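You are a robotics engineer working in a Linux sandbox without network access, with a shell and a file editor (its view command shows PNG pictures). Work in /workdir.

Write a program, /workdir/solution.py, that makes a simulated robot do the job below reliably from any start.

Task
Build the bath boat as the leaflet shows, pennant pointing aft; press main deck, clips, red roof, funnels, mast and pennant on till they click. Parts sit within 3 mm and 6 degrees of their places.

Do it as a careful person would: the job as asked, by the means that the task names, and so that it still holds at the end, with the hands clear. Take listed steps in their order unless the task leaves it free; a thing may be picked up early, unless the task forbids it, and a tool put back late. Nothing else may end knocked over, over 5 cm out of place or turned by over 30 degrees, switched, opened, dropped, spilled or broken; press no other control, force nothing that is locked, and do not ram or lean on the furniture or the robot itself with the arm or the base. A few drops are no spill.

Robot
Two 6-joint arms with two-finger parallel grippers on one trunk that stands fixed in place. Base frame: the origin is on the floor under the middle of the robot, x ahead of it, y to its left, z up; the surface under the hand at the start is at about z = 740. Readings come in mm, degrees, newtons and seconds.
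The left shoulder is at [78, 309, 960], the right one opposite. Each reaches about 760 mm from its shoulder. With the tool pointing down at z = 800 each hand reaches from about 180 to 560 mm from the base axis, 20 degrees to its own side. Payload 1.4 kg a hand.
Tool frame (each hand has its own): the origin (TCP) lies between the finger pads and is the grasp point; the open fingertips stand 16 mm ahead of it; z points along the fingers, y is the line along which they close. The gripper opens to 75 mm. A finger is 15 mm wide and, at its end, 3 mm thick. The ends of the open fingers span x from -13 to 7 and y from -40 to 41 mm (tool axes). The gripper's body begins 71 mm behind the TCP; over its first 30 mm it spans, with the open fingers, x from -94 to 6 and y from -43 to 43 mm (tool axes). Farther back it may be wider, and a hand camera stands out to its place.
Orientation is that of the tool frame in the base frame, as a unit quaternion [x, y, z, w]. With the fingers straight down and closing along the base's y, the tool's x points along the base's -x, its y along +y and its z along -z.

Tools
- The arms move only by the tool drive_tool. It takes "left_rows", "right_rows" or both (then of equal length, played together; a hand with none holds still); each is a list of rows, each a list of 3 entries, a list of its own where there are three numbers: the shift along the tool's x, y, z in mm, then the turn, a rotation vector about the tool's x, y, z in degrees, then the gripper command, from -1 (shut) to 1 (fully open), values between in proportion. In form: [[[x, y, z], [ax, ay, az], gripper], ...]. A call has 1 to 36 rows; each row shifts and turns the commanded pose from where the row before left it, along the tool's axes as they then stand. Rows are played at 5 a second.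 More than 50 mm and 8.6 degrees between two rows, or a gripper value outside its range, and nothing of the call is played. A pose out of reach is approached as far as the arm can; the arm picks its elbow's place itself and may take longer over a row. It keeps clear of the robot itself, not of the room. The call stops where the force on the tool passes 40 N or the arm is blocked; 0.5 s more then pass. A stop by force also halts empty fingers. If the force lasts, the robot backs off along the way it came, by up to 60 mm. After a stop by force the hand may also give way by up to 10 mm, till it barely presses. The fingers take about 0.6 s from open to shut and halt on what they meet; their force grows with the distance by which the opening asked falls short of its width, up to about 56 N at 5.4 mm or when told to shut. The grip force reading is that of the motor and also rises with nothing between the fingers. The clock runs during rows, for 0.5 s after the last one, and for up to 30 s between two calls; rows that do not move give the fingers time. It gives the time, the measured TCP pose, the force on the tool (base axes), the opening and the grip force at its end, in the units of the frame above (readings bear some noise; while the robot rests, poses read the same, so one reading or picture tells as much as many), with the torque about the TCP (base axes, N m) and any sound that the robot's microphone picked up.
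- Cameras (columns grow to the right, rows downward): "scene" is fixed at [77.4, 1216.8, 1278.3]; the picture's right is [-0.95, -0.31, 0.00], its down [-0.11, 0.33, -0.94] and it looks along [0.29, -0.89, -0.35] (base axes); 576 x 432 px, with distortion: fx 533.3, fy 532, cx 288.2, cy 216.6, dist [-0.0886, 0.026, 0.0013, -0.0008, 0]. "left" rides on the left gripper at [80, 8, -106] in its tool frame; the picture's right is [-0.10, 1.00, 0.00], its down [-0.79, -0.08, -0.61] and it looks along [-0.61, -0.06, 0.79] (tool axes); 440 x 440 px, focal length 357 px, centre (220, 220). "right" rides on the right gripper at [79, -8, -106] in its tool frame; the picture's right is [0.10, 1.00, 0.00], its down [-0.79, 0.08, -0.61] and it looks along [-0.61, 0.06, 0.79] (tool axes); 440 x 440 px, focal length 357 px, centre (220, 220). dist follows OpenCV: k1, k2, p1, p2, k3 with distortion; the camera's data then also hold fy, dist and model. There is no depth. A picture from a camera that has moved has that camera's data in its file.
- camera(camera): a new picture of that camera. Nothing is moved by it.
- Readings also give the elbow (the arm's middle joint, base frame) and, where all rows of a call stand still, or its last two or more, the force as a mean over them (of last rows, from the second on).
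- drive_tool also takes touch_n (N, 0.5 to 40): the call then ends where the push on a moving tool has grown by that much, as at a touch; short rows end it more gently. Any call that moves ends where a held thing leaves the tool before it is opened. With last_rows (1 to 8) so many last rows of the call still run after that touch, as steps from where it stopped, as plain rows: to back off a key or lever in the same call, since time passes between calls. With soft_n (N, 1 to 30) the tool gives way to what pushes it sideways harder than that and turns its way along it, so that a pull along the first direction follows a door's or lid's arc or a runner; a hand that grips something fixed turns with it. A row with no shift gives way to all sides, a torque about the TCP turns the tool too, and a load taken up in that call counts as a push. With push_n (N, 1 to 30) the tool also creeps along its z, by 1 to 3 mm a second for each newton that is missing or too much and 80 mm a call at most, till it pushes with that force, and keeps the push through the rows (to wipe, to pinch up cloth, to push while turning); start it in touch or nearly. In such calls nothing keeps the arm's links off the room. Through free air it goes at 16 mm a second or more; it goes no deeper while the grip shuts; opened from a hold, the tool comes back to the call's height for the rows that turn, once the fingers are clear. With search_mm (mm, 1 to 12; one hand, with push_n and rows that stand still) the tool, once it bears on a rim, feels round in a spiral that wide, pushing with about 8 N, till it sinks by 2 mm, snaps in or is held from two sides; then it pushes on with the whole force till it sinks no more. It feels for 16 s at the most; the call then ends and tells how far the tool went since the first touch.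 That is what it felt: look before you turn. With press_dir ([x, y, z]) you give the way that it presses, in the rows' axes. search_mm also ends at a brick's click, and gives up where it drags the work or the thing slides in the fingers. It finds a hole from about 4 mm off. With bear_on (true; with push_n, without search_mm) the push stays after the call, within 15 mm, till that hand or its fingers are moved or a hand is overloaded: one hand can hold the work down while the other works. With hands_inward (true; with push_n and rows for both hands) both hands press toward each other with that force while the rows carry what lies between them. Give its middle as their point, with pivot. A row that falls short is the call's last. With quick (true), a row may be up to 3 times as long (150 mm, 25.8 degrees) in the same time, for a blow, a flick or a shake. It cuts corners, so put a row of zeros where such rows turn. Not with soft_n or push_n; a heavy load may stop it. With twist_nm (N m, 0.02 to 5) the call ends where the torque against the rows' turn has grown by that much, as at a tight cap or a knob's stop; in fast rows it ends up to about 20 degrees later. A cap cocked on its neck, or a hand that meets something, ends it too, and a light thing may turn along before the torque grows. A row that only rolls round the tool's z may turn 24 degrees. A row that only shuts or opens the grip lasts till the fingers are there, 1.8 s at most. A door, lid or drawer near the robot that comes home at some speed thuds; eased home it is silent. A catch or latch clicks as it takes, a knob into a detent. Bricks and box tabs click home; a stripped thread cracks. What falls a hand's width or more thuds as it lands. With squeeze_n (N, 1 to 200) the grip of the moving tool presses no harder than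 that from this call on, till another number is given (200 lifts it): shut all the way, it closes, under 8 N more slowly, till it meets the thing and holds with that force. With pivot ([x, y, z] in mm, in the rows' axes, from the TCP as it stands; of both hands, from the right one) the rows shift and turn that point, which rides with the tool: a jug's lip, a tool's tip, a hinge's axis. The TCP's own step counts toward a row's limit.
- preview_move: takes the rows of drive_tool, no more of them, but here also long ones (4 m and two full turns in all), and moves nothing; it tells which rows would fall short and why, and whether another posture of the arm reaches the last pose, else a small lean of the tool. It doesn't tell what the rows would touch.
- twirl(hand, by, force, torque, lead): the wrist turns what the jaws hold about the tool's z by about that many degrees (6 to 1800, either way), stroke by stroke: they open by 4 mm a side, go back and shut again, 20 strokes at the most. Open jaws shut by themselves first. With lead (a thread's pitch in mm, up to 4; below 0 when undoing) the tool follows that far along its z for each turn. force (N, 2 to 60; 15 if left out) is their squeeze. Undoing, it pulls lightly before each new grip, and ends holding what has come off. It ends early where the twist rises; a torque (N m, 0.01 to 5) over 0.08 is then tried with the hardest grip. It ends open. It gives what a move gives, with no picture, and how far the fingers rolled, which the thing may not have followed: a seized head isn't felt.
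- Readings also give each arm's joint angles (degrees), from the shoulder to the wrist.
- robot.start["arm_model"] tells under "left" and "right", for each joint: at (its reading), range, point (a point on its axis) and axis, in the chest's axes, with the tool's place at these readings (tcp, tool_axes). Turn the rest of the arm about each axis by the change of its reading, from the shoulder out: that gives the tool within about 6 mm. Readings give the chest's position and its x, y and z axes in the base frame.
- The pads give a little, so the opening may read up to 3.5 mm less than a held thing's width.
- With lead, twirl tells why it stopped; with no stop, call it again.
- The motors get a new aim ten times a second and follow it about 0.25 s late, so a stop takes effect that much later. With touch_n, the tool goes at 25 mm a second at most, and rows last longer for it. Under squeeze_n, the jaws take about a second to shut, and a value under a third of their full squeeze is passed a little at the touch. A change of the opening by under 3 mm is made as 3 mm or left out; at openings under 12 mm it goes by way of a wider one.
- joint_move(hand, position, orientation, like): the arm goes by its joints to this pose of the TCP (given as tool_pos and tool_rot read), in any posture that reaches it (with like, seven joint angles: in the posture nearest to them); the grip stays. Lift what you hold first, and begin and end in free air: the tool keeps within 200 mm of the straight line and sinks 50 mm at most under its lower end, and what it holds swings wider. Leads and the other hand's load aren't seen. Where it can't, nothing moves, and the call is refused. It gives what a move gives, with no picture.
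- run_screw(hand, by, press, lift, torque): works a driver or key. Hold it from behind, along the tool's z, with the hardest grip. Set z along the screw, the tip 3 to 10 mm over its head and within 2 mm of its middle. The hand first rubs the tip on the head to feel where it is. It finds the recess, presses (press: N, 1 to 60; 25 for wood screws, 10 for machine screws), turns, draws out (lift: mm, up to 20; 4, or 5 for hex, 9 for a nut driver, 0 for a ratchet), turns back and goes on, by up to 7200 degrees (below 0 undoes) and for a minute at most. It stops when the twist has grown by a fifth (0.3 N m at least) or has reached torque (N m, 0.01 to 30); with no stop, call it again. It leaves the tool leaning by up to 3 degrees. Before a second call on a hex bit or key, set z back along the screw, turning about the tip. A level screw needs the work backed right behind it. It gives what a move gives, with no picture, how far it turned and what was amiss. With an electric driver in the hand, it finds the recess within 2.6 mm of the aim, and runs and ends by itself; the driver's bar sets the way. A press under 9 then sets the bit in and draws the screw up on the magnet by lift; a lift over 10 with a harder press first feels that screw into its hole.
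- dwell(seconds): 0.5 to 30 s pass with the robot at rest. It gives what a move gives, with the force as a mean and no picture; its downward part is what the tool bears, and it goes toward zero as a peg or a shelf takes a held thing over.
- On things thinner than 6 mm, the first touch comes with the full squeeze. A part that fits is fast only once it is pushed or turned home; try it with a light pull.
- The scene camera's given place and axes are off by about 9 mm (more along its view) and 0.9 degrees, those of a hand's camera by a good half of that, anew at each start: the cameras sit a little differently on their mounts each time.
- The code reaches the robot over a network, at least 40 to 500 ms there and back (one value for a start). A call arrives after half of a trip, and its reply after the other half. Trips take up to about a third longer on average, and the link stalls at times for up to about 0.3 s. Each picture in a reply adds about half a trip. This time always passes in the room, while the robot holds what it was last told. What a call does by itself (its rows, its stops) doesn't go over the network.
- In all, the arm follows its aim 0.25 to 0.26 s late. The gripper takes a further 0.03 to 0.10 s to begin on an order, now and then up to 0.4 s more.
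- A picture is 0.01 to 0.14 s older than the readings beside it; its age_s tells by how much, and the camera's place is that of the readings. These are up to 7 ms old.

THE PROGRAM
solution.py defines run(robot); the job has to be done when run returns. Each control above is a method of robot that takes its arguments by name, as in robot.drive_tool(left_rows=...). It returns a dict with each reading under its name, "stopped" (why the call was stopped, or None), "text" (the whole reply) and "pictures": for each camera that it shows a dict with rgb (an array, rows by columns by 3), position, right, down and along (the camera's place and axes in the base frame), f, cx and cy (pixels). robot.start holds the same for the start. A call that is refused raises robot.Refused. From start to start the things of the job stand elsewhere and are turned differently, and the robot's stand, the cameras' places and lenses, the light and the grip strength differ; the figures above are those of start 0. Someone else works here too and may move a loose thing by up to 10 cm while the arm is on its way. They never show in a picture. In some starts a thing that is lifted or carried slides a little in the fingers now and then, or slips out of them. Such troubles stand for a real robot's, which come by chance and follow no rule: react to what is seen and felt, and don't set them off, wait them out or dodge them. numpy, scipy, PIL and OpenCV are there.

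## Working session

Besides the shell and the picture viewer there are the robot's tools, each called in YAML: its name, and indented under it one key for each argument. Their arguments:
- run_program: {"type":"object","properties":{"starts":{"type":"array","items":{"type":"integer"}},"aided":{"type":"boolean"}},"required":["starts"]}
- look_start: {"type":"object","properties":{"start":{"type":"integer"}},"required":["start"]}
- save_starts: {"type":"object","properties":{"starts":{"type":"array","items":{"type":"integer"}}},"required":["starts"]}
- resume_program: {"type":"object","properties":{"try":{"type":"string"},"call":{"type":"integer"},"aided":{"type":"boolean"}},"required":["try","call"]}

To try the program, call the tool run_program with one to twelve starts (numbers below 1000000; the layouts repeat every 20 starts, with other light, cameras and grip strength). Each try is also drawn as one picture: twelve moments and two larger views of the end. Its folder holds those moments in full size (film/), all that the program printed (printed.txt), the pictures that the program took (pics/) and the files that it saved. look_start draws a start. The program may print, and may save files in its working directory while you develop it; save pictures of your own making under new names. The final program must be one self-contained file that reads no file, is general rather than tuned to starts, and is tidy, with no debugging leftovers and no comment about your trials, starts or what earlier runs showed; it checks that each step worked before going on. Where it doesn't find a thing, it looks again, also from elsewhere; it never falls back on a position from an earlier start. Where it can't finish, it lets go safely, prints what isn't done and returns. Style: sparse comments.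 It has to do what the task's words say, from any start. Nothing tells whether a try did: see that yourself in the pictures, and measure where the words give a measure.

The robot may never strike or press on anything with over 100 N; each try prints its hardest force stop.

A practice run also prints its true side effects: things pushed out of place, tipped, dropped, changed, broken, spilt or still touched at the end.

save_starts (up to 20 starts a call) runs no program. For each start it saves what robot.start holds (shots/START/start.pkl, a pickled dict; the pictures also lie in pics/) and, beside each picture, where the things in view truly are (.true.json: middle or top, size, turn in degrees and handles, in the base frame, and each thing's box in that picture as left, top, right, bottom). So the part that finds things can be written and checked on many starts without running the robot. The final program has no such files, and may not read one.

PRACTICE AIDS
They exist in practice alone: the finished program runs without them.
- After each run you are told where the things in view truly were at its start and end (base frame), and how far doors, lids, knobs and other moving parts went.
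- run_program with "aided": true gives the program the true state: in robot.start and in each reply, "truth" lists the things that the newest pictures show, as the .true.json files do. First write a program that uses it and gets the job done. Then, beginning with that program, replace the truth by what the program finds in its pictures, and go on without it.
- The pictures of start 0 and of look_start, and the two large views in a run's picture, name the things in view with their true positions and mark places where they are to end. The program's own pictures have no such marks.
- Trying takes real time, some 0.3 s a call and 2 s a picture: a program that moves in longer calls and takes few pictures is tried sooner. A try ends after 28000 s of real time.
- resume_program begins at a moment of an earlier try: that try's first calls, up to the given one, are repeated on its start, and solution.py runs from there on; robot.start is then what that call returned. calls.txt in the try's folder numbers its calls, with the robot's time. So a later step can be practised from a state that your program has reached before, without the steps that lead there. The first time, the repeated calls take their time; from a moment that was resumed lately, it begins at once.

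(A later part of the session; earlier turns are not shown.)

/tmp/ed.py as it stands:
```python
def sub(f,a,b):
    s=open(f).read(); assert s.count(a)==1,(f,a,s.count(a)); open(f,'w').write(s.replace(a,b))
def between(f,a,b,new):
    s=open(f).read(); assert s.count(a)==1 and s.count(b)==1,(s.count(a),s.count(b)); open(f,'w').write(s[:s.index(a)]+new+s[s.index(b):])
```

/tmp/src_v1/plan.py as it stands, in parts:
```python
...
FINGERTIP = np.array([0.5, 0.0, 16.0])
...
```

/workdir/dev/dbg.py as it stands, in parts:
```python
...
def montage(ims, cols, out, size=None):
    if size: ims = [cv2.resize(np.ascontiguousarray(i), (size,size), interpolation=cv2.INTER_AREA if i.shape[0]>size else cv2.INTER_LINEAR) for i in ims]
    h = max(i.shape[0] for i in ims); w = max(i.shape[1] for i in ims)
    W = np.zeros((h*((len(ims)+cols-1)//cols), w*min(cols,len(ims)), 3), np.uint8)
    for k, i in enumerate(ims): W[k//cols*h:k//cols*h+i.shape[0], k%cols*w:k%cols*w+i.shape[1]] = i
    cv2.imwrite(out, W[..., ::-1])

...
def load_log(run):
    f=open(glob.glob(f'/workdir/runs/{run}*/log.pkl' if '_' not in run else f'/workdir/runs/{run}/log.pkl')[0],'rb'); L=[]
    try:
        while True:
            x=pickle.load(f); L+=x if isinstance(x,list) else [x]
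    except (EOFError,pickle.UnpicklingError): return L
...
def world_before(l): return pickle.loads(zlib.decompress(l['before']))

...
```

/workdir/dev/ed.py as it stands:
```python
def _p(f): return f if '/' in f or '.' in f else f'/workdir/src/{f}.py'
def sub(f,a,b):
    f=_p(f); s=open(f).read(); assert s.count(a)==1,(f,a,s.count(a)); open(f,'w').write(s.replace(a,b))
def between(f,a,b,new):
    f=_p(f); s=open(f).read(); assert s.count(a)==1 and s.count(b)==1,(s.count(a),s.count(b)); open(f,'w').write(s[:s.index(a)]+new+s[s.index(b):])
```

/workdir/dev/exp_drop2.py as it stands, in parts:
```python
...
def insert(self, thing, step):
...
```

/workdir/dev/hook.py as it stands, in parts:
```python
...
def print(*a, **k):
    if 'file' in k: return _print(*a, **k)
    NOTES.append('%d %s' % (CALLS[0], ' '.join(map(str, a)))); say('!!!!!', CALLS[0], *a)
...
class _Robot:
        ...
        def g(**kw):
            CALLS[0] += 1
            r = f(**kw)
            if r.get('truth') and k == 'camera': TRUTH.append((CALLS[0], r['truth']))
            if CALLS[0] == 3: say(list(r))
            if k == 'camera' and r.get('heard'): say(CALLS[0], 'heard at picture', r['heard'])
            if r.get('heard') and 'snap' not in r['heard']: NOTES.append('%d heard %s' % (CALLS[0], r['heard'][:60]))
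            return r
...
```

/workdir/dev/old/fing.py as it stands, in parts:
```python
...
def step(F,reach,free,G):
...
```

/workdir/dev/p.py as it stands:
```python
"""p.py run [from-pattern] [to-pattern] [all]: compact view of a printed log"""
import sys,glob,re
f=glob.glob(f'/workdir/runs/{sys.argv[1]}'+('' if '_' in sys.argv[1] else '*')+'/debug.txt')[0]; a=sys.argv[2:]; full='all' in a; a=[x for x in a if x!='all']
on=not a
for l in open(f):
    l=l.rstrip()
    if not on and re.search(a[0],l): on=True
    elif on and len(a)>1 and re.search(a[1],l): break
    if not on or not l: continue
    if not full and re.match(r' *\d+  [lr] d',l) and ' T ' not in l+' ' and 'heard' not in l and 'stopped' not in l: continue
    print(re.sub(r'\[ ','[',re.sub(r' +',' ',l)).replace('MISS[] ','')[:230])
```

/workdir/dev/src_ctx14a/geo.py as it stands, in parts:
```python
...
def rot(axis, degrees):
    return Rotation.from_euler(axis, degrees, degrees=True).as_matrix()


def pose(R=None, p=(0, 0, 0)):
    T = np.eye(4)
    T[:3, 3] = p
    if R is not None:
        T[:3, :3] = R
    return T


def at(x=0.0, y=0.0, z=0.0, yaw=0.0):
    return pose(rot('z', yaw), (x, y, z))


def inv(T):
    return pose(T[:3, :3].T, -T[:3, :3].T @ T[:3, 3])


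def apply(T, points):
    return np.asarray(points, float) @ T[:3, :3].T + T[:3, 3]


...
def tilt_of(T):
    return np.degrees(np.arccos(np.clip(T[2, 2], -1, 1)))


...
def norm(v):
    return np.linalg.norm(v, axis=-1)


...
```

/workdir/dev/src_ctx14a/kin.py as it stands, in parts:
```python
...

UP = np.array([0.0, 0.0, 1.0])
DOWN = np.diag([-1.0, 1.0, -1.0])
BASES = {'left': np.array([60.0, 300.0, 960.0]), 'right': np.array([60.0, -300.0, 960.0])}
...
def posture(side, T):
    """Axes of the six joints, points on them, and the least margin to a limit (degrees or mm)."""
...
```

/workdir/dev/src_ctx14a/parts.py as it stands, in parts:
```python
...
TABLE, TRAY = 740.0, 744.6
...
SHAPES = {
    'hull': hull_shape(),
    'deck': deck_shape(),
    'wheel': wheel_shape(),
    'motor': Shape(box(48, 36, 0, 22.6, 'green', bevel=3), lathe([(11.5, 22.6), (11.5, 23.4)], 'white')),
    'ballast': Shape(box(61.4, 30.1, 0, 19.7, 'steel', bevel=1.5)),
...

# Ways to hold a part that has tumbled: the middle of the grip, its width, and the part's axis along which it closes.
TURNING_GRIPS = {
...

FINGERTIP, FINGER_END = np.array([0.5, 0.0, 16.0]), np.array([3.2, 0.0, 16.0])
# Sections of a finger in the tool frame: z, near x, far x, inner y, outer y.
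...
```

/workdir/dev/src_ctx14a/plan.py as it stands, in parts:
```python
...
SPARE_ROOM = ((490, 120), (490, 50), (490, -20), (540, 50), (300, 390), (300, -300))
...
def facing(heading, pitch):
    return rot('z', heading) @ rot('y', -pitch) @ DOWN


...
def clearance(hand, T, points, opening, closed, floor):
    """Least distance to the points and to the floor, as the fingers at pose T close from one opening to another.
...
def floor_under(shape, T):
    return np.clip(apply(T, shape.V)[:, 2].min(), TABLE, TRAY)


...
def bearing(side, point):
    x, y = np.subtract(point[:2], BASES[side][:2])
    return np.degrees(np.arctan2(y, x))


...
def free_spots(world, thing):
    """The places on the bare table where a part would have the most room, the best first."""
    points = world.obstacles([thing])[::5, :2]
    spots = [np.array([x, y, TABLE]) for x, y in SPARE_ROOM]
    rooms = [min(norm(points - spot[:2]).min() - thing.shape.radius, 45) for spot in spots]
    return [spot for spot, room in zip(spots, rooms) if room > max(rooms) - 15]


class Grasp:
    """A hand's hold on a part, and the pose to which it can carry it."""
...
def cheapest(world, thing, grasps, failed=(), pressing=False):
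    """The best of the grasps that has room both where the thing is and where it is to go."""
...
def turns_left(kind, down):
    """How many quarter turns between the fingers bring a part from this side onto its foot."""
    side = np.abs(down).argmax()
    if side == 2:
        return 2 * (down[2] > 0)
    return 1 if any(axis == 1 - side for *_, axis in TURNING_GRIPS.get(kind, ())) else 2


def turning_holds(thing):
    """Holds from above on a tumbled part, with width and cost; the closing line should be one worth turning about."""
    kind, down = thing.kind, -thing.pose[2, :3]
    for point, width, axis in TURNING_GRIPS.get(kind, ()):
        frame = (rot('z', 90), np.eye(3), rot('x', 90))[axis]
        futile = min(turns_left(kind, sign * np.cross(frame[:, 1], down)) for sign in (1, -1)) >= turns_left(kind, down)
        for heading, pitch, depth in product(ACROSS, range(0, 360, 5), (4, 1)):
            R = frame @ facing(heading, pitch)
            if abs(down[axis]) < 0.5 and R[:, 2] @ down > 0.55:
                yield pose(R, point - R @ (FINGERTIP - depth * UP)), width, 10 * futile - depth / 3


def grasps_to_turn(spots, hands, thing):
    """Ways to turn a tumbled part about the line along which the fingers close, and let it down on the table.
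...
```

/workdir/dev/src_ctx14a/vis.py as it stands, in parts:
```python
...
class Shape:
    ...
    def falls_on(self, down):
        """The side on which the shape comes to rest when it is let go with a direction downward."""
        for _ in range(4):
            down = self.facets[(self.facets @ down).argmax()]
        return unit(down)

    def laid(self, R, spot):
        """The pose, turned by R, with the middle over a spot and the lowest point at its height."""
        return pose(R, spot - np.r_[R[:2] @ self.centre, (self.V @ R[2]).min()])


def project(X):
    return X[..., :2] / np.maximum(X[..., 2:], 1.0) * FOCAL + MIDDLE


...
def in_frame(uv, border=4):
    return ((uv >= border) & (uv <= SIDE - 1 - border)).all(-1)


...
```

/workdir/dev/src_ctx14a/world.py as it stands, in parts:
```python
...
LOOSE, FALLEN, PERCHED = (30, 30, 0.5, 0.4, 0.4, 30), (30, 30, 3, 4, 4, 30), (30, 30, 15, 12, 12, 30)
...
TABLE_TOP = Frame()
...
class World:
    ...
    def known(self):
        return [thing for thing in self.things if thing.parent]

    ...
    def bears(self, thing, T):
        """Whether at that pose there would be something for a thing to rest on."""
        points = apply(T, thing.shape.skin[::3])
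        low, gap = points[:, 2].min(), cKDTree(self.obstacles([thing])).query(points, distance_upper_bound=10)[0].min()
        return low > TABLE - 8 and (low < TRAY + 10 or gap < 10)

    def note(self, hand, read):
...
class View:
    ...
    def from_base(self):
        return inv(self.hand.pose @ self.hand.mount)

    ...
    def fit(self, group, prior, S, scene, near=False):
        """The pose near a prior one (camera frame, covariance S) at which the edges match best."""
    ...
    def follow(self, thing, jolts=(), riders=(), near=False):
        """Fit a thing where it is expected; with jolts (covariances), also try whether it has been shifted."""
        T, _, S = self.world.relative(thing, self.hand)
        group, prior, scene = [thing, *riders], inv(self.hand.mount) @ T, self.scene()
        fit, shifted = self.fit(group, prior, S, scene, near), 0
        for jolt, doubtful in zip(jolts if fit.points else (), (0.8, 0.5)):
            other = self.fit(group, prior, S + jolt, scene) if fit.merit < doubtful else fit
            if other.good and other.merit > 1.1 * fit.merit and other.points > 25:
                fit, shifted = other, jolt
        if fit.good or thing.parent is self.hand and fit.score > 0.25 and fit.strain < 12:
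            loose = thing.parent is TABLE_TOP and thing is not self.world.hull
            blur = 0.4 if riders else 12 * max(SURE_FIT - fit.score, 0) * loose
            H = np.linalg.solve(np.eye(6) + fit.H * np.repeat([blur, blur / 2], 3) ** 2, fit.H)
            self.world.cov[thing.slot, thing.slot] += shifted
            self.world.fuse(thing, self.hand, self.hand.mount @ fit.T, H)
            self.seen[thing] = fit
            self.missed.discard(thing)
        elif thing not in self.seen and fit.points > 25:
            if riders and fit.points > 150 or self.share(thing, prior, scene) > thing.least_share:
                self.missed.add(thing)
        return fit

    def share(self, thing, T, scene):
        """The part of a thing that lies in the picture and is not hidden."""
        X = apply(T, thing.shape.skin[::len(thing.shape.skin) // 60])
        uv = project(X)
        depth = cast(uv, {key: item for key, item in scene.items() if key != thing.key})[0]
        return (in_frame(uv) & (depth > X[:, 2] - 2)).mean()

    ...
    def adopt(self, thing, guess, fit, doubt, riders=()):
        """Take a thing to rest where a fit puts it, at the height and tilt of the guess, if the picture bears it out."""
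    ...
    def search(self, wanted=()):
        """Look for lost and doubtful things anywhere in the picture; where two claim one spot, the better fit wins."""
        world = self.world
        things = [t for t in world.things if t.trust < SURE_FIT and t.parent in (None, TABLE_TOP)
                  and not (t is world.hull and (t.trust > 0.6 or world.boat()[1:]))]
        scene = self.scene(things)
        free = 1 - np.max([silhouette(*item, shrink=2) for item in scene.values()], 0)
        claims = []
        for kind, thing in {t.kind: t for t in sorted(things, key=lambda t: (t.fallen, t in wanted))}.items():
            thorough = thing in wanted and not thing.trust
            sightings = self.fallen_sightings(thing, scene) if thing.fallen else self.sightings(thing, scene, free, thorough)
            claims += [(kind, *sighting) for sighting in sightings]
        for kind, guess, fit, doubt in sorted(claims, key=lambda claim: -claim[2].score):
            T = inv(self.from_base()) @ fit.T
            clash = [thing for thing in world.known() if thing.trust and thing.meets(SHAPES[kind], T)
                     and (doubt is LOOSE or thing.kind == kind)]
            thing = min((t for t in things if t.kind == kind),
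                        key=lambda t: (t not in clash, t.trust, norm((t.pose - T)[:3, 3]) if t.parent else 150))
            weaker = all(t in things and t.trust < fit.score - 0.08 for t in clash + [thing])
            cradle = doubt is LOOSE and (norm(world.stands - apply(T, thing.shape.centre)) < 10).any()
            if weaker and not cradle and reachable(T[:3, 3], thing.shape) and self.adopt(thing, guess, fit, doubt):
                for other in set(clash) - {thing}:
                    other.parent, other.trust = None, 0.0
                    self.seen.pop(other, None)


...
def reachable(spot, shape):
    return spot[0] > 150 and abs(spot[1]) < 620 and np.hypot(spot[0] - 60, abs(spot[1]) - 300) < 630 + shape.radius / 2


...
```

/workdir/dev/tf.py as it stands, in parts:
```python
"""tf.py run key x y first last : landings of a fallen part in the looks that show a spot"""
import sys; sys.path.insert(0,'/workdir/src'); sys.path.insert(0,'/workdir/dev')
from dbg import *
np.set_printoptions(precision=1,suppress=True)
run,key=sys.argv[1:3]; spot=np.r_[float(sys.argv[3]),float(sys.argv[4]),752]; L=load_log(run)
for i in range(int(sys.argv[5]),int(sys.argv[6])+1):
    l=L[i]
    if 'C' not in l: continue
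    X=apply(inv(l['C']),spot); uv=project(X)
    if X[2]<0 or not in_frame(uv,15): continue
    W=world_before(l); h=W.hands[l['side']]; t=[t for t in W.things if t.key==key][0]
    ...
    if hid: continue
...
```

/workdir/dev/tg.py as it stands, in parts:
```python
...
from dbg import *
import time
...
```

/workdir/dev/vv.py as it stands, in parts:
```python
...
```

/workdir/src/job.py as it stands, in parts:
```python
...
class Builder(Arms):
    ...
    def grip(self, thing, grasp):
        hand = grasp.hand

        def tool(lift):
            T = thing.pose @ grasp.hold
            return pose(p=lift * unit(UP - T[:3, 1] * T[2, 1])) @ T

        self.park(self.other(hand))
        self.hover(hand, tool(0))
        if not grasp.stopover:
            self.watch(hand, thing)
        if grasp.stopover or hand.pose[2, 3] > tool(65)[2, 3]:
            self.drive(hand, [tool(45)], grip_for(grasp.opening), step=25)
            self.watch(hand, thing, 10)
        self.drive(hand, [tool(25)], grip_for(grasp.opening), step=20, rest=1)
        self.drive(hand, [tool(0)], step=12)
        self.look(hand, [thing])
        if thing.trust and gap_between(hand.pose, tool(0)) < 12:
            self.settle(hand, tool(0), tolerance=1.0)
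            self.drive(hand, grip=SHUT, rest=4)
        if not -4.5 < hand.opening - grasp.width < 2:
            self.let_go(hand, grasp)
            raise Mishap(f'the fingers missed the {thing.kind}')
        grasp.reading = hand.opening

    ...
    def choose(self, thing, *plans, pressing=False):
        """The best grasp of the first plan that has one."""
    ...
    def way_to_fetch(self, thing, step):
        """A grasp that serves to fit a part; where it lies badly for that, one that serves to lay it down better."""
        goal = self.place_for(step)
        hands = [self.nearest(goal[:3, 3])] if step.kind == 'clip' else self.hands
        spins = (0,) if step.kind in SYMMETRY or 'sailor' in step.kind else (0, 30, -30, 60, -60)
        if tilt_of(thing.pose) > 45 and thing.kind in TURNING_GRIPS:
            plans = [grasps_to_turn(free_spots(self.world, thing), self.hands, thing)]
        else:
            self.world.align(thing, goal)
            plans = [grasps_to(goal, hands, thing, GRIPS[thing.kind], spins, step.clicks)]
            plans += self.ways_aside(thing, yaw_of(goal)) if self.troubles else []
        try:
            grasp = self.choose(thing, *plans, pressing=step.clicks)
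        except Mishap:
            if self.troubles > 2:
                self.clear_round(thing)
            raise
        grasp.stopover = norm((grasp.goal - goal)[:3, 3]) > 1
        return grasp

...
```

```bash
cd /workdir; export OMP_NUM_THREADS=1 OPENBLAS_NUM_THREADS=1; cp -r src dev/src_ctx14b; python3 - <<'E'
import sys; sys.path.insert(0,'/workdir/dev')
from ed import *
# A: look-alikes
sub('world','''        if fit.good or thing.parent is self.hand and fit.score > 0.25 and fit.strain < 12:
''','''        if thing.parent is TABLE_TOP and self.mistakes(thing, fit):
            fit.good = False
        if fit.good or thing.parent is self.hand and fit.score > 0.25 and fit.strain < 12:
''')
sub('world','''    def share(self, thing, T, scene):
''','''    def mistakes(self, thing, fit):
        """Whether a fit has jumped onto the outline of a similar part."""
        centre = apply(inv(self.from_base()) @ fit.T, thing.shape.centre)
        return any(other.trust and norm(other.centre - centre) < 10 < norm(thing.centre - centre)
                   for other in self.world.known())

    def share(self, thing, T, scene):
''')
# turning grips by line
between('parts','# Ways to hold a part that has tumbled','FINGERTIP, FINGER_END','''# Ways to hold a part that has tumbled: the middle of the grip, its width, and the line along which it closes.
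AXES = LENGTH, BEAM, UP = np.eye(3)
TURNING_GRIPS = {
    'motor': [((0, 0, 11), *across) for across in zip((47.6, 35.6, 22.6), AXES)],
    'ballast': [((0, 0, 10), *across) for across in zip((61.4, 30.1, 19.7), AXES)],
    'wheelhouse': [((0, 0, 13.5), *across) for across in zip((35.5, 35.5, 27), AXES)],
    'roof': [((0, 0, 6), *across) for across in zip((42.3, 42.3, 12), AXES)],
    'clip': [((0, 0, 12), *across) for across in zip((25.4, 11.9), AXES)],
    'cabin': [((0, 0, 15), 48.7, BEAM), *[((x, y, 15.4), 30.9, UP) for x in (28, -28) for y in (14, -14)]],
    'sun deck': [((20, 0, 19.5), 26.6, LENGTH), *[((x, 0, 6), 55.3, BEAM) for x in (0, 25, -25)],
                 *[((x, y, 6), 12.2, UP) for x in (34, -34) for y in (21, -21)]],
    'life ring': [((0, 0, 4.6), 32.6, BEAM)],
    'mast': [((0, 0, 40), 11.6, BEAM)],
    'funnel': [((0, 0, 32), 20, BEAM)],
    'pennant': [((0, 0, 10), 14, rot('z', skew) @ LENGTH) for skew in (90, 35, -35)],
    'crown': [((0, 0, 6.7), 24.8, BEAM)],
    **{colour + ' sailor': [((0, 0, 14), 22, BEAM)] for colour in ('orange', 'green', 'blue')},
}

''')
sub('kin','''UP = np.array([0.0, 0.0, 1.0])
''','')
sub('plan','''    return 1 if any(axis == 1 - side for *_, axis in TURNING_GRIPS.get(kind, ())) else 2
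''','''    return 1 if any(abs(line[1 - side]) > 0.7 for *_, line in TURNING_GRIPS.get(kind, ())) else 2
''')
sub('plan','''    for point, width, axis in TURNING_GRIPS.get(kind, ()):
        frame = (rot('z', 90), np.eye(3), rot('x', 90))[axis]
        futile = min(turns_left(kind, sign * np.cross(frame[:, 1], down)) for sign in (1, -1)) >= turns_left(kind, down)
''','''    for point, width, line in TURNING_GRIPS.get(kind, ()):
        frame = Rotation.align_vectors([line], [BEAM])[0].as_matrix()
        futile = min(turns_left(kind, sign * np.cross(line, down)) for sign in (1, -1)) >= turns_left(kind, down)
''')
sub('plan','''            if abs(down[axis]) < 0.5 and R[:, 2] @ down > 0.55:''','''            if abs(down @ line) < 0.5 and R[:, 2] @ down > 0.55:''')
open('/workdir/src/plan.py','a').write('''

def grasps_to_shift(spots, hands, thing):
    """Ways to pinch a part across its middle, however it lies, and lay it down in the open as it is."""
    corners = apply(thing.pose, thing.shape.V)
    tip = np.r_[thing.centre[:2], max(thing.centre[2] - 3, floor_under(thing.shape, thing.pose) + 4)]
    for hand, turn, pitch in product(hands, range(-90, 91, 10), range(0, 50, 5)):
        R = facing(bearing(hand.side, tip) + turn, pitch)
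        T, span = pose(R, tip - R @ FINGERTIP), corners @ R[:, 1]
        room = posture(hand.side, T)[2]
        for spot in spots if room > 5 and np.ptp(span) < 62 else ():
            hold = inv(thing.pose) @ T @ at(y=(span.max() + span.min()) / 2 - tip @ R[:, 1])
            goal = thing.shape.laid(facing(bearing(hand.side, spot) + turn, pitch) @ hold[:3, :3].T, spot)
            least = min(room, posture(hand.side, goal @ hold)[2])
            if least > 5:
                yield Grasp(hand, hold, np.ptp(span), goal, np.ptp(span) / 2 + 75 / (least + 4))
''')
sub('job','''        if not -4.5 < hand.opening - grasp.width < 2:
''','''        narrower, wider = (0.6 * grasp.width, 8) if grasp.stopover else (4.5, 2)
        if not -narrower < hand.opening - grasp.width < wider:
''')
sub('job','''        if tilt_of(thing.pose) > 45 and thing.kind in TURNING_GRIPS:
            plans = [grasps_to_turn(free_spots(self.world, thing), self.hands, thing)]
''','''        spots = free_spots(self.world, thing)
        if tilt_of(thing.pose) > 45 and thing.kind in TURNING_GRIPS:
            plans = [grasps_to_turn(spots, self.hands, thing)]
''')
sub('job','''        try:
            grasp = self.choose(thing, *plans, pressing=step.clicks)
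''','''        if self.troubles and thing.parent is TABLE_TOP and norm(SPARE_ROOM - thing.centre[:2]).min() > 30:
            plans.insert(0 if self.troubles % 4 == 3 else 99, grasps_to_shift(spots, self.hands, thing))
        try:
            grasp = self.choose(thing, *plans, pressing=step.clicks)
''')
E
grep -n "UP" src/vis.py src/geo.py | head; cat > dev/tsh.py <<'E'
"""tsh.py run:look:key ... : turning and shifting grasps from the world before a look"""
import sys; sys.path.insert(0,'/workdir/src'); sys.path.insert(0,'/workdir/dev')
from dbg import *
import time
np.set_printoptions(precision=1,suppress=True)
for a in sys.argv[1:]:
    run,i,key=a.split(':'); L=load_log(run); W=world_before(L[int(i)]); t=[t for t in W.things if t.key==key][0]
    hands=list(W.hands.values()); print(a,t.centre,'down',-t.pose[2,:3]); spots=free_spots(W,t)
    for f in (grasps_to_turn,grasps_to_shift):
        t0=time.time(); G=list(f(spots,hands,t)); g=cheapest(W,t,G)
        print('  ',f.__name__,len(G),'%.1fs'%(time.time()-t0),*((g.hand.side,'cost %.1f w %.1f'%(g.cost,g.width),'z',(t.pose@g.hold)[:3,2],'y',(t.pose@g.hold)[:3,1],'tip',apply(g.hold,FINGERTIP),'goal',g.goal[:3,3],-g.goal[2,:3]) if g else ()))
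E
python3 dev/p.py 065_start18 "===== pennant" zzz | grep -B1 -A1 -m3 VERDICT | cut -c1-90; python3 dev/p.py 065_start11 "===== pennant" zzz | grep -B1 -A2 -m3 VERDICT | cut -c1-90;  python3 dev/tsh.py "065_start13:137:roof 11" "065_start13:172:roof 11" "065_start18:666:crown 20" "065_start18:655:crown 20" "065_start10:254:crown 20" "065_start10:259:crown 20" "065_start14:61:clip 5" "065_start14:68:clip 5"
```

```text
 675 LOOK#196 r penna:86 crown:88 0.3s
 VERDICT pennant 18 3 views 0.59 [466.8 -323.8 747.6] down [-0.2 -1. 0. ] z [-0.5 -0.9 -0.
 grasp pennant 18 right yaw -31 pitch -1 -> 0 spin 0 at [-0.2 -1. 10. ] cost 42.7 thing [4
--
 705 LOOK#204 r penna:79 crown:94 0.3s
 VERDICT pennant 18 3 views 0.60 [297.8 -297.9 747. ] down [-0.1 -1. 0. ] z [-1. 0. -0.] 1
 grasp pennant 18 right yaw 90 pitch 2 -> 0 spin 0 at [-0.2 -1. 10. ] cost 43.7 thing [307
--
 738 LOOK#212 r hull:94 deck:78 funne:83 penna:87 crown:95 crown:94 0.4s
 VERDICT pennant 18 3 views 0.67 [486.9 -20.9 745.6] down [-0.2 -1. 0. ] z [0.8 0.5 -0. ] 
 grasp pennant 18 left yaw -57 pitch 15 -> 15 spin 0 at [-0.4 -0.9 10. ] cost 44.9 thing [
 800 LOOK#223 r crown:88 crown:70 penna:80 0.3s
 VERDICT pennant 18 3 views 0.56 [477.3 -230.4 760. ] down [0.7 0.7 0. ] z [0.7 0.7 -0. ] 
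 grasp NONE pennant 18 [476. -244.4 751.4] [0.7 0.7 0. ]
 802 LOOK#224 r crown:86 crown:76 penna:88 0.3s
--
 812 LOOK#228 r crown:87 crown:73 penna:85 0.3s
 VERDICT pennant 18 3 views 0.52 [478.2 -231.4 759.3] down [0.7 0.7 -0. ] z [0.8 0.7 0. ] 
 grasp pennant 18 right yaw -49 pitch -6 -> -5 spin 0 at [0.6 0.8 10. ] cost 72.7 thing [4
 815 LOOK#229 r crown:84 crown:84 penna:81 0.3s
--
 833 LOOK#235 r penna:71 0.3s
 VERDICT pennant 18 3 views 0.49 [398.3 -371.7 751.2] down [-0. 1. 0.] z [-1. 0.2 -0. ] 21
 grasp pennant 18 right yaw 80 pitch -8 -> -10 spin 0 at [-0.2 1. 10. ] cost 45.6 thing [4
 836 LOOK#236 r penna:84 0.4s
065_start13:137:roof 11 [ 610.2 -128.4  750.7] down [-0.1 -0.1  1. ]
   grasps_to_turn 4 0.2s
   grasps_to_shift 203 4.2s
065_start13:172:roof 11 [ 608.  -127.3  754. ] down [ 0.1 -0.1  1. ]
   grasps_to_turn 4 0.1s
   grasps_to_shift 47 0.1s right cost 24.8 w 44.7 z [ 0.5  0.3 -0.8] y [-0.5  0.9  0. ] tip [ 0.3 -0.4  9. ] goal [540.3  49.1 756.6] [ 0.1 -0.1  1. ]
065_start18:666:crown 20 [599.1 -98.1 751.1] down [ 1. -0.  0.]
   grasps_to_turn 0 0.0s
   grasps_to_shift 159 1.6s right cost 13.7 w 24.1 z [ 0.6  0.3 -0.8] y [-0.5  0.9 -0. ] tip [ 3.  -0.   6.7] goal [541.8  43.6 752.5] [ 1. -0.  0.]
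065_start18:655:crown 20 [598.8 -96.  748.2] down [-0.1 -0.1 -1. ]
   grasps_to_turn 0 0.1s
   grasps_to_shift 159 2.8s right cost 16.6 w 26.4 z [ 0.6  0.3 -0.8] y [-0.5  0.9 -0. ] tip [-0.3 -0.3  3.7] goal [540.8  49.4 741.9] [-0.1 -0.1 -1. ]
065_start10:254:crown 20 [393.8 -43.6 785.3] down [ 0.4  0.1 -0.9]
   grasps_to_turn 0 0.3s
   grasps_to_shift 1139 30.5s
065_start10:259:crown 20 [393.  -44.4 785.5] down [ 0.2  0.1 -1. ]
   grasps_to_turn 0 0.3s
   grasps_to_shift 1137 29.9s
065_start14:61:clip 5 [407.4 269.7 753. ] down [-0.6 -0.  -0.8]
   grasps_to_turn 746 16.4s
   grasps_to_shift 684 16.2s
065_start14:68:clip 5 [404.5 269.4 756.1] down [ 1. -0.  0.]
   grasps_to_turn 3604 84.1s
   grasps_to_shift 683 15.8sTraceback (most recent call last):
  File "/workdir/dev/p.py", line 11, in <module>
    print(re.sub(r'\[ ','[',re.sub(r' +',' ',l)).replace('MISS[] ','')[:230])
    ~~~~~^^^^^^^^^^^^^^^^^^^^^^^^^^^^^^^^^^^^^^^^^^^^^^^^^^^^^^^^^^^^^^^^^^^^
BrokenPipeError: [Errno 32] Broken pipe
Traceback (most recent call last):
  File "/workdir/dev/p.py", line 11, in <module>
    print(re.sub(r'\[ ','[',re.sub(r' +',' ',l)).replace('MISS[] ','')[:230])
    ~~~~~^^^^^^^^^^^^^^^^^^^^^^^^^^^^^^^^^^^^^^^^^^^^^^^^^^^^^^^^^^^^^^^^^^^^
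BrokenPipeError: [Errno 32] Broken pipe
```

```bash
cd /workdir; export OMP_NUM_THREADS=1 OPENBLAS_NUM_THREADS=1; python3 - <<'E'
import sys; sys.path.insert(0,'/workdir/src'); sys.path.insert(0,'/workdir/dev')
from dbg import *
L=load_log('065_start14'); ims=[]
for i in (57,59,60):
    l=L[i]; W=world_before(l); rgb=cv2.imdecode(l['rgb'],1).copy()
    uv=project(apply(inv(l['C']),W.stands[::3])); 
    for u,v in uv[in_frame(uv)].astype(int): rgb[v,u]=(255,0,0)
    ims.append(np.ascontiguousarray(rgb[::-1,::-1]))
print(W.stands.min(0),W.stands.max(0))
montage(ims,3,'/tmp/m.png')
E
python3 dev/p.py 065_start14 "===== wheel " "===== port clip" | cut -c1-170 | head -12;  python3 dev/tsh.py "065_start18:197:pennant 18" "065_start18:205:pennant 18" "065_start18:213:pennant 18" "065_start11:224:pennant 18" "065_start11:236:pennant 18"
```

```text
[402.01048258 261.8546251  744.18680246] [494.01716292 285.8802458  786.18680246]
===== wheel call 130 t 183.9
 grasp wheel 4 left yaw 1 pitch 10 -> 10 spin 0 at [0. 0. 10.] cost 1.4 thing [448.3 273.5 774.4] -89.9 down [-0.3 -0. -1. ] 0.0s
 132 LOOK#44 l hull:95 wheel:80 clip:56 clip:59 0.9s
 135 LOOK#45 l wheel:75 clip:68 clip:72 0.9s
 139 LOOK#46 l wheel:81 hull:93 clip:70 clip:68 0.9s
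 141 LOOK#47 l wheel:84 hull:84 deck:76 clip:69 rel [1.5 -0.7 59.8 -0.3 -0.1 -0.5] 1.2s
 143 LOOK#48 l wheel:78 hull:82 deck:77 clip:73 rel [0.6 0.1 38.4 0.2 -0.3 0. ] 0.6s
 145 LOOK#49 l wheel:81 hull:73 deck:78 clip:75 rel [-1.6 0.6 21.2 0.3 0.3 0.3] 0.5s
 152 l d[-0.1 0.3 -6.3] e[-0. 0.3 1. ] F[0 0 1] o1.6 T rel [-0.8 -0.2 12. 0.2 0.3 0.6]
 153 l d[0.3 -0.8 -12.1] e[0.2 -0.5 2.9] F[-1 1 5] o1.6 T rel [0.1 0.1 -0.2 0.3 0.2 0.5]
 154 LOOK#50 l wheel:83 hull:60 deck:76 clip:73 rel [0.2 0.2 0.1 0.4 0. 0.6] 0.8s
 155 l d[0.3 -0.5 0.3] e[0.3 -0.5 1.2] F[0 0 0] o1.6 T rel [0.7 0.5 0.4 0.5 0. 0.5]
065_start18:197:pennant 18 [ 466.8 -323.8  747.6] down [-0.2 -1.   0. ]
   grasps_to_turn 0 0.0s
   grasps_to_shift 433 1.9s right cost 13.4 w 20.9 z [-0. -0. -1.] y [0.5 0.8 0. ] tip [-13.2  -1.2   9.7] goal [ 316.  -297.   747.6] [-0.2 -1.   0. ]
065_start18:205:pennant 18 [ 297.8 -297.9  747. ] down [-0.1 -1.   0. ]
   grasps_to_turn 0 0.0s
   grasps_to_shift 173 0.7s right cost 14.0 w 20.5 z [-0.  0. -1.] y [1. 0. 0.] tip [-13.2  -1.2  10.3] goal [ 310.  -313.   747.2] [-0.1 -1.   0. ]
065_start18:213:pennant 18 [486.9 -20.9 745.6] down [-0.2 -1.   0. ]
   grasps_to_turn 0 0.0s
   grasps_to_shift 916 6.2s left cost 13.8 w 20.6 z [ 0.2 -0.4 -0.9] y [0.8 0.5 0. ] tip [-13.2  -1.   10.3] goal [473.8 121.4 747.6] [-0.2 -1.   0. ]
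065_start11:224:pennant 18 [ 477.3 -230.4  760. ] down [0.7 0.7 0. ]
   grasps_to_turn 0 0.0s
   grasps_to_shift 447 4.0s right cost 16.2 w 23.7 z [ 0.  0. -1.] y [-1.  -0.2  0. ] tip [-9.3  0.6 14. ] goal [ 296.4 -313.6  747.4] [0.7 0.7 0. ]
065_start11:236:pennant 18 [ 398.3 -371.7  751.2] down [-0.  1.  0.]
   grasps_to_turn 0 0.0s
   grasps_to_shift 397 1.3s right cost 13.9 w 21.7 z [-0. -0. -1.] y [ 1. -0.  0.] tip [-12.8   3.    8.5] goal [ 309.5 -286.6  747.6] [-0.  1.  0.]
```

View /tmp/m.png

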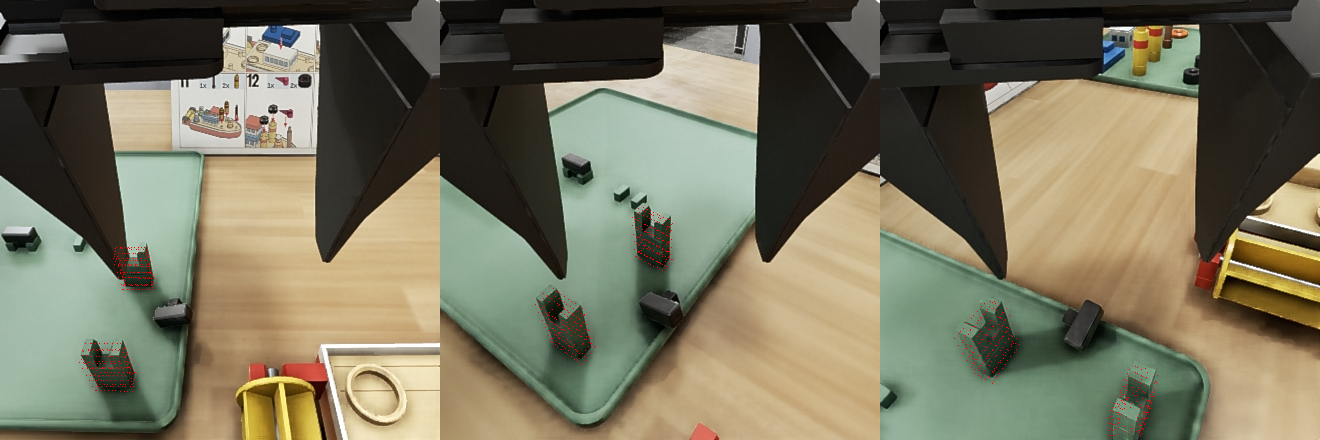

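```bash
cd /workdir; export OMP_NUM_THREADS=1 OPENBLAS_NUM_THREADS=1; python3 - <<'E'
import sys; sys.path.insert(0,'/workdir/dev')
from ed import *
sub('world','''        return low > TABLE - 8 and (low < TRAY + 10 or gap < 10)
''','''        return low > TABLE - 8 and (low < TRAY + 10 or gap < 10) and not self.in_cradle(thing, T)

    def in_cradle(self, thing, T):
        return (norm(self.stands - apply(T, thing.shape.centre)) < 10).any()
''')
sub('world','''            cradle = doubt is LOOSE and (norm(world.stands - apply(T, thing.shape.centre)) < 10).any()
            if weaker and not cradle and reachable(T[:3, 3], thing.shape) and self.adopt(thing, guess, fit, doubt):
''','''            possible = reachable(T[:3, 3], thing.shape) and not world.in_cradle(thing, T)
            if weaker and possible and self.adopt(thing, guess, fit, doubt):
''')
E
python3 dev/tf.py 065_start14 "clip 5" 447 243 57 60 2>&1 | cut -c1-260; python3 dev/tg.py 065_start18 205 "pennant 18" | head -40
```

```text
57 l [271. 117.] 256 fallen True | ev 0.47 sc 0.65 like 0.80 n54 sh 0.52 [527. 382. 752.] z[0. 0. 1.] conv 0 | ev 0.46 sc 0.72 like 0.73 n47 sh 0.48 [528. 385. 752.] z[-0.  0. -1.] conv 0
58 r [216. 121.] 211 fallen True | ev 0.50 sc 0.66 like 0.78 n90 sh 1.00 [420. 298. 753.] z[-0.2 -0.6  0.8] conv 1 | ev 0.48 sc 0.66 like 0.82 n40 sh 0.46 [526. 388. 750.] z[ 0.9 -0.4 -0. ] conv 0
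59 l [224. 125.] 210 fallen True | ev 0.56 sc 0.85 like 0.82 n39 sh 0.51 [528. 387. 752.] z[-0. -0. -1.] conv 0 | ev 0.54 sc 0.84 like 0.79 n40 sh 0.48 [528. 387. 752.] z[-0. -0. -1.] conv 0
60 l [232. 106.] 200 fallen True | ev 0.21 sc 0.35 like 0.62 n123 sh 1.00 [452. 253. 751.] z[-0.5 -0.4  0.8] conv 0 | ev 0.21 sc 0.28 like 0.75 n145 sh 1.00 [390. 261. 751.] z[0.6 0.2 0.8] conv 0
[ 307.85281531 -310.82365393  748.93286136] [-0.14096909 -0.98994806  0.01142622] -82.18505248618233
0 grasps 0.036569833755493164
84 holds; reach [np.int64(0), np.int64(20)]
right [-0.63  0.35 -0.69] [-0.    0.89  0.45] self -24.3 others -24.3 low -24.3 -1.3333333333333333
right [-0.63  0.35 -0.69] [-0.    0.89  0.45] self -22.2 others -22.2 low -22.2 -0.3333333333333333
right [-0.56  0.37 -0.74] [-0.    0.89  0.45] self -15.3 others -15.3 low -15.3 -1.3333333333333333
right [-0.56  0.37 -0.74] [-0.    0.89  0.45] self -13.1 others -13.1 low -13.1 -0.3333333333333333
right [-0.49  0.39 -0.78] [-0.    0.89  0.45] self -6.4 others -6.4 low -6.4 -1.3333333333333333
right [-0.49  0.39 -0.78] [-0.    0.89  0.45] self -4.0 others -4.0 low -4.0 -0.3333333333333333
right [-0.41  0.41 -0.81] [-0.    0.89  0.45] self -5.0 others -5.0 low -5.0 -1.3333333333333333
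right [-0.41  0.41 -0.81] [-0.    0.89  0.45] self -2.6 others -2.6 low -2.6 -0.3333333333333333
right [-0.33  0.43 -0.84] [-0.    0.89  0.45] self -4.9 others -4.9 low -4.9 -1.3333333333333333
right [-0.33  0.43 -0.84] [-0.    0.89  0.45] self -2.4 others -2.4 low -2.4 -0.3333333333333333
right [-0.25  0.44 -0.86] [-0.    0.89  0.45] self -4.8 others -4.8 low -4.8 -1.3333333333333333
right [-0.25  0.44 -0.86] [-0.    0.89  0.45] self -2.2 others -2.2 low -2.2 -0.3333333333333333
right [-0.16  0.45 -0.88] [-0.    0.89  0.45] self -4.6 others -4.6 low -4.6 -1.3333333333333333
right [-0.16  0.45 -0.88] [-0.    0.89  0.45] self -1.9 others -1.9 low -1.9 -0.3333333333333333
right [-0.07  0.45 -0.89] [-0.    0.89  0.45] self -4.4 others -4.4 low -4.4 -1.3333333333333333
right [-0.07  0.45 -0.89] [-0.    0.89  0.45] self -1.7 others -1.7 low -1.7 -0.3333333333333333
right [ 0.01  0.45 -0.89] [-0.    0.89  0.45] self -4.2 others -4.2 low -4.2 -1.3333333333333333
right [ 0.01  0.45 -0.89] [-0.    0.89  0.45] self -1.6 others -1.6 low -1.6 -0.3333333333333333
right [ 0.1   0.45 -0.89] [-0.    0.89  0.45] self -4.6 others -4.6 low -4.6 -1.3333333333333333
right [ 0.1   0.45 -0.89] [-0.    0.89  0.45] self -1.9 others -1.9 low -1.9 -0.3333333333333333
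None
```

```bash
cd /workdir; export OMP_NUM_THREADS=1 OPENBLAS_NUM_THREADS=1; python3 - <<'E'
import sys; sys.path.insert(0,'/workdir/src'); sys.path.insert(0,'/workdir/dev')
from dbg import *
np.set_printoptions(precision=1,suppress=True)
L=load_log('065_start14')
for i in range(56,62):
    l=L[i]
    if 'C' in l and 'clip 5' in l['things']: T=l['things']['clip 5'][1]; print(i,l['side'],apply(T,SHAPES['clip'].centre),T[:3,2],l['C'][:3,3])
E
python3 dev/vv.py "065_start14:57,58,59,60:clip 5" h=50
```

```text
56 right [528.7 324.8 782.7] [-0. -0.  1.] [280.7 -42.7 891.3]
57 left [440.  237.9 753.1] [ 0. -0.  1.] [305.3 201.2 976.7]
58 right [439.3 226.  755.2] [0.1 0.1 1. ] [345.8  90.5 873.1]
59 left [437.4 238.  751.7] [ 0. -0.  1.] [352.8 172.7 935.8]
60 left [451.9 239.6 752.6] [-0.2  0.2  1. ] [392.1 333.  934.5]
```

View /tmp/m.png

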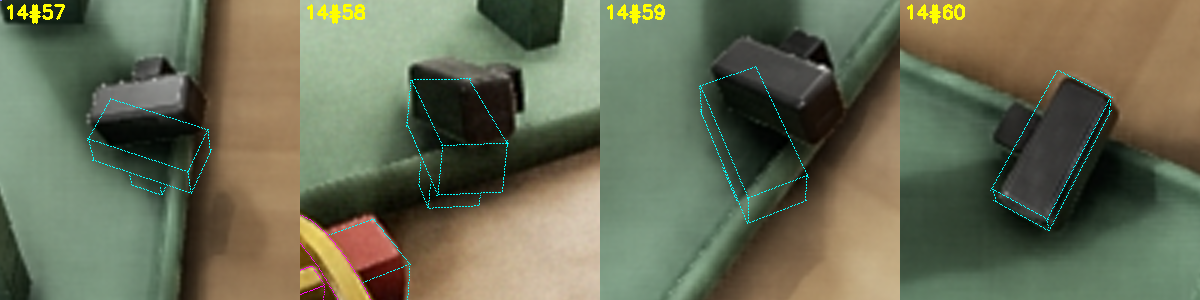

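```bash
cd /workdir; export OMP_NUM_THREADS=1 OPENBLAS_NUM_THREADS=1; python3 - <<'E'
import sys; sys.path.insert(0,'/workdir/src'); sys.path.insert(0,'/workdir/dev')
from dbg import *
np.set_printoptions(precision=2,suppress=True)
L=load_log('065_start18'); W=world_before(L[205]); t=[t for t in W.things if t.key=='pennant 18'][0]; h=W.hands['right']
print(t.shape.falls_on(np.array([0,-1.,0])))
R=Rotation.align_vectors([-UP],[t.shape.falls_on(np.array([0,-1.,0]))])[0].as_matrix()
t.local=t.shape.laid(R,np.array([400,-200,740.])); body=apply(t.pose,t.shape.skin)
for skew in (10,15,20,25,30):
  for w in (14,10):
    out=[]
    for depth in (3,2,1):
      line=rot('z',skew)@LENGTH
      line=min((rot('z',s)@LENGTH for s in (skew,-skew)),key=lambda l:abs(l@t.pose[2,:3]))
      frame=Rotation.align_vectors([line],[BEAM])[0].as_matrix(); down=-t.pose[2,:3]; row=[]
      for heading,pitch in product((0,),range(0,360,5)):
        R=frame@facing(heading,pitch)
        if R[:,2]@down>.55:
            T=t.pose@pose(R,np.array([0,0,10])-R@(FINGERTIP-depth*UP)); p=np.degrees(np.arcsin(-T[2,0]))
            row.append((round(p),clearance(h,T,body,14+w,17,740)))
      row=dict(row); out.append(' '.join('%5.1f'%row[min(row,key=lambda k:abs(k-q))] for q in (-45,-30,0,30,45)))
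    print(skew,w,' | '.join(out))
E
```

```text
[-0.17 -0.99  0.  ]
10 14 -19.7  -2.7  -2.2  -2.9  -3.0 | -19.0  -2.1  -1.2  -2.7  -2.9 | -18.3  -1.4  -0.8  -2.6  -2.8
10 10 -19.7  -1.9  -1.2  -1.8  -2.5 | -19.0  -1.2  -1.2  -1.4  -2.0 | -18.3  -1.2  -0.8  -1.2  -1.6
15 14 -22.9  -1.6  -1.2  -2.6  -3.0 | -22.2  -1.2  -1.0  -2.6  -2.9 | -21.5  -0.9   0.0  -1.9  -2.8
15 10 -22.7  -1.2  -1.2  -1.2  -2.1 | -22.0  -1.2  -1.0  -1.2  -1.4 | -21.3  -0.9   0.0  -1.2  -1.2
20 14 -25.9  -1.0  -1.0  -2.0  -2.2 | -25.2  -0.7  -0.1  -1.9  -2.2 | -24.5  -0.1   0.9  -1.0  -2.2
20 10 -25.5  -1.0  -1.0  -1.1  -1.7 | -24.8  -0.7  -0.1  -1.1  -1.2 | -24.2  -0.1   0.9  -1.0  -1.1
25 14 -28.6  -1.5  -0.4  -2.2  -2.9 | -27.9  -0.7   0.6  -1.4  -2.2 | -27.3   0.1   1.5  -0.8  -1.5
25 10 -28.1  -1.0  -0.3  -1.7  -2.3 | -27.4  -0.2   0.7  -0.9  -1.7 | -26.7   0.7   1.5  -0.8  -1.2
30 14 -40.2  -2.9  -1.7  -3.5  -7.7 | -39.6  -2.0  -0.8  -2.7  -7.1 | -39.0  -1.2   0.2  -1.9  -6.5
30 10 -39.5  -2.2  -1.0  -2.8  -7.7 | -38.9  -1.3  -0.1  -2.0  -7.1 | -38.3  -0.5   0.9  -1.2  -6.5
```

```bash
cd /workdir; export OMP_NUM_THREADS=1 OPENBLAS_NUM_THREADS=1; sed -i 's/for skew in (90, 35, -35)/for skew in (90, 25, -25)/' src/parts.py; python3 dev/tsh.py "065_start18:197:pennant 18" "065_start18:205:pennant 18" "065_start18:213:pennant 18" "065_start18:221:pennant 18" "065_start18:229:pennant 18" "065_start11:224:pennant 18" "065_start11:236:pennant 18" | grep -v shift; python3 dev/tg.py 065_start18 205 "pennant 18" | head -24; ls runs/065_start18/ck_* runs/065_start14/ck_* runs/065_start13/ck_* runs/065_start19/ck_* | grep -E "ck_(667|177|473|679|2464)"
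```

```text
065_start18:197:pennant 18 [ 466.8 -323.8  747.6] down [-0.2 -1.   0. ]
   grasps_to_turn 27 0.7s right cost 18.0 w 14.0 z [-0.   0.5 -0.9] y [ 0.8 -0.5 -0.3] tip [-0.4 -0.9  9.7] goal [481.9  37.4 743. ] [-0.2 -0.4 -0.9]
065_start18:205:pennant 18 [ 297.8 -297.9  747. ] down [-0.1 -1.   0. ]
   grasps_to_turn 0 0.1s
065_start18:213:pennant 18 [486.9 -20.9 745.6] down [-0.2 -1.   0. ]
   grasps_to_turn 33 1.3s left cost 17.6 w 14.0 z [-0.  -0.3 -0.9] y [-0.5  0.8 -0.3] tip [-0.4 -0.9  9.8] goal [552.9  58.2 743.5] [-0.2 -0.5 -0.9]
065_start18:221:pennant 18 [489.2  51.7 744.2] down [-0.2 -1.  -0. ]
   grasps_to_turn 0 0.1s
065_start18:229:pennant 18 [489.9 119.1 744.9] down [-0.2 -1.   0. ]
   grasps_to_turn 6 0.3s
065_start11:224:pennant 18 [ 477.3 -230.4  760. ] down [0.7 0.7 0. ]
   grasps_to_turn 0 0.0s
065_start11:236:pennant 18 [ 398.3 -371.7  751.2] down [-0.  1.  0.]
   grasps_to_turn 0 0.1s
[ 307.85281531 -310.82365393  748.93286136] [-0.14096909 -0.98994806  0.01142622] -82.18505248618233
0 grasps 0.055481672286987305
88 holds; reach [np.int64(0), np.int64(20)]
right [-0.63  0.23 -0.74] [0.   0.96 0.29] self -19.3 others -19.3 low -19.3 -1.3333333333333333
right [-0.63  0.23 -0.74] [0.   0.96 0.29] self -17.0 others -17.0 low -17.0 -0.3333333333333333
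right [-0.56  0.24 -0.79] [0.   0.96 0.29] self -9.7 others -9.7 low -9.7 -1.3333333333333333
right [-0.56  0.24 -0.79] [0.   0.96 0.29] self -7.3 others -7.3 low -7.3 -0.3333333333333333
right [-0.49  0.25 -0.83] [0.   0.96 0.29] self -2.7 others -2.7 low -2.7 -1.3333333333333333
right [-0.49  0.25 -0.83] [0.   0.96 0.29] self -0.2 others -0.2 low -0.2 -0.3333333333333333
right [-0.41  0.27 -0.87] [0.   0.96 0.29] self -2.6 others -2.6 low -2.6 -1.3333333333333333
right [-0.41  0.27 -0.87] [0.   0.96 0.29] self 0.0 others 0.0 low 0.0 -0.3333333333333333
right [-0.33  0.27 -0.9 ] [0.   0.96 0.29] self -2.5 others -2.5 low -2.5 -1.3333333333333333
right [-0.33  0.27 -0.9 ] [0.   0.96 0.29] self 0.2 others 0.2 low 0.2 -0.3333333333333333
right [-0.25  0.28 -0.93] [0.   0.96 0.29] self -2.3 others -2.3 low -2.3 -1.3333333333333333
right [-0.25  0.28 -0.93] [0.   0.96 0.29] self 0.5 others 0.5 low 0.5 -0.3333333333333333
right [-0.16  0.29 -0.94] [0.   0.96 0.29] self -2.1 others -2.1 low -2.1 -1.3333333333333333
right [-0.16  0.29 -0.94] [0.   0.96 0.29] self 0.7 others 0.7 low 0.7 -0.3333333333333333
right [-0.07  0.29 -0.95] [0.   0.96 0.29] self -1.9 others -1.9 low -1.9 -1.3333333333333333
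right [-0.07  0.29 -0.95] [0.   0.96 0.29] self 1.0 others 1.0 low 1.0 -0.3333333333333333
right [ 0.01  0.29 -0.96] [0.   0.96 0.29] self -1.7 others -1.7 low -1.7 -1.3333333333333333
right [ 0.01  0.29 -0.96] [0.   0.96 0.29] self 1.1 others 1.1 low 1.1 -0.3333333333333333
right [ 0.1   0.29 -0.95] [0.   0.96 0.29] self -2.1 others -2.1 low -2.1 -1.3333333333333333
right [ 0.1   0.29 -0.95] [0.   0.96 0.29] self 0.8 others 0.8 low 0.8 -0.3333333333333333
None
runs/065_start13/ck_473.pkl
runs/065_start18/ck_2464.pkl
runs/065_start18/ck_667.pkl
runs/065_start19/ck_679.pkl
```

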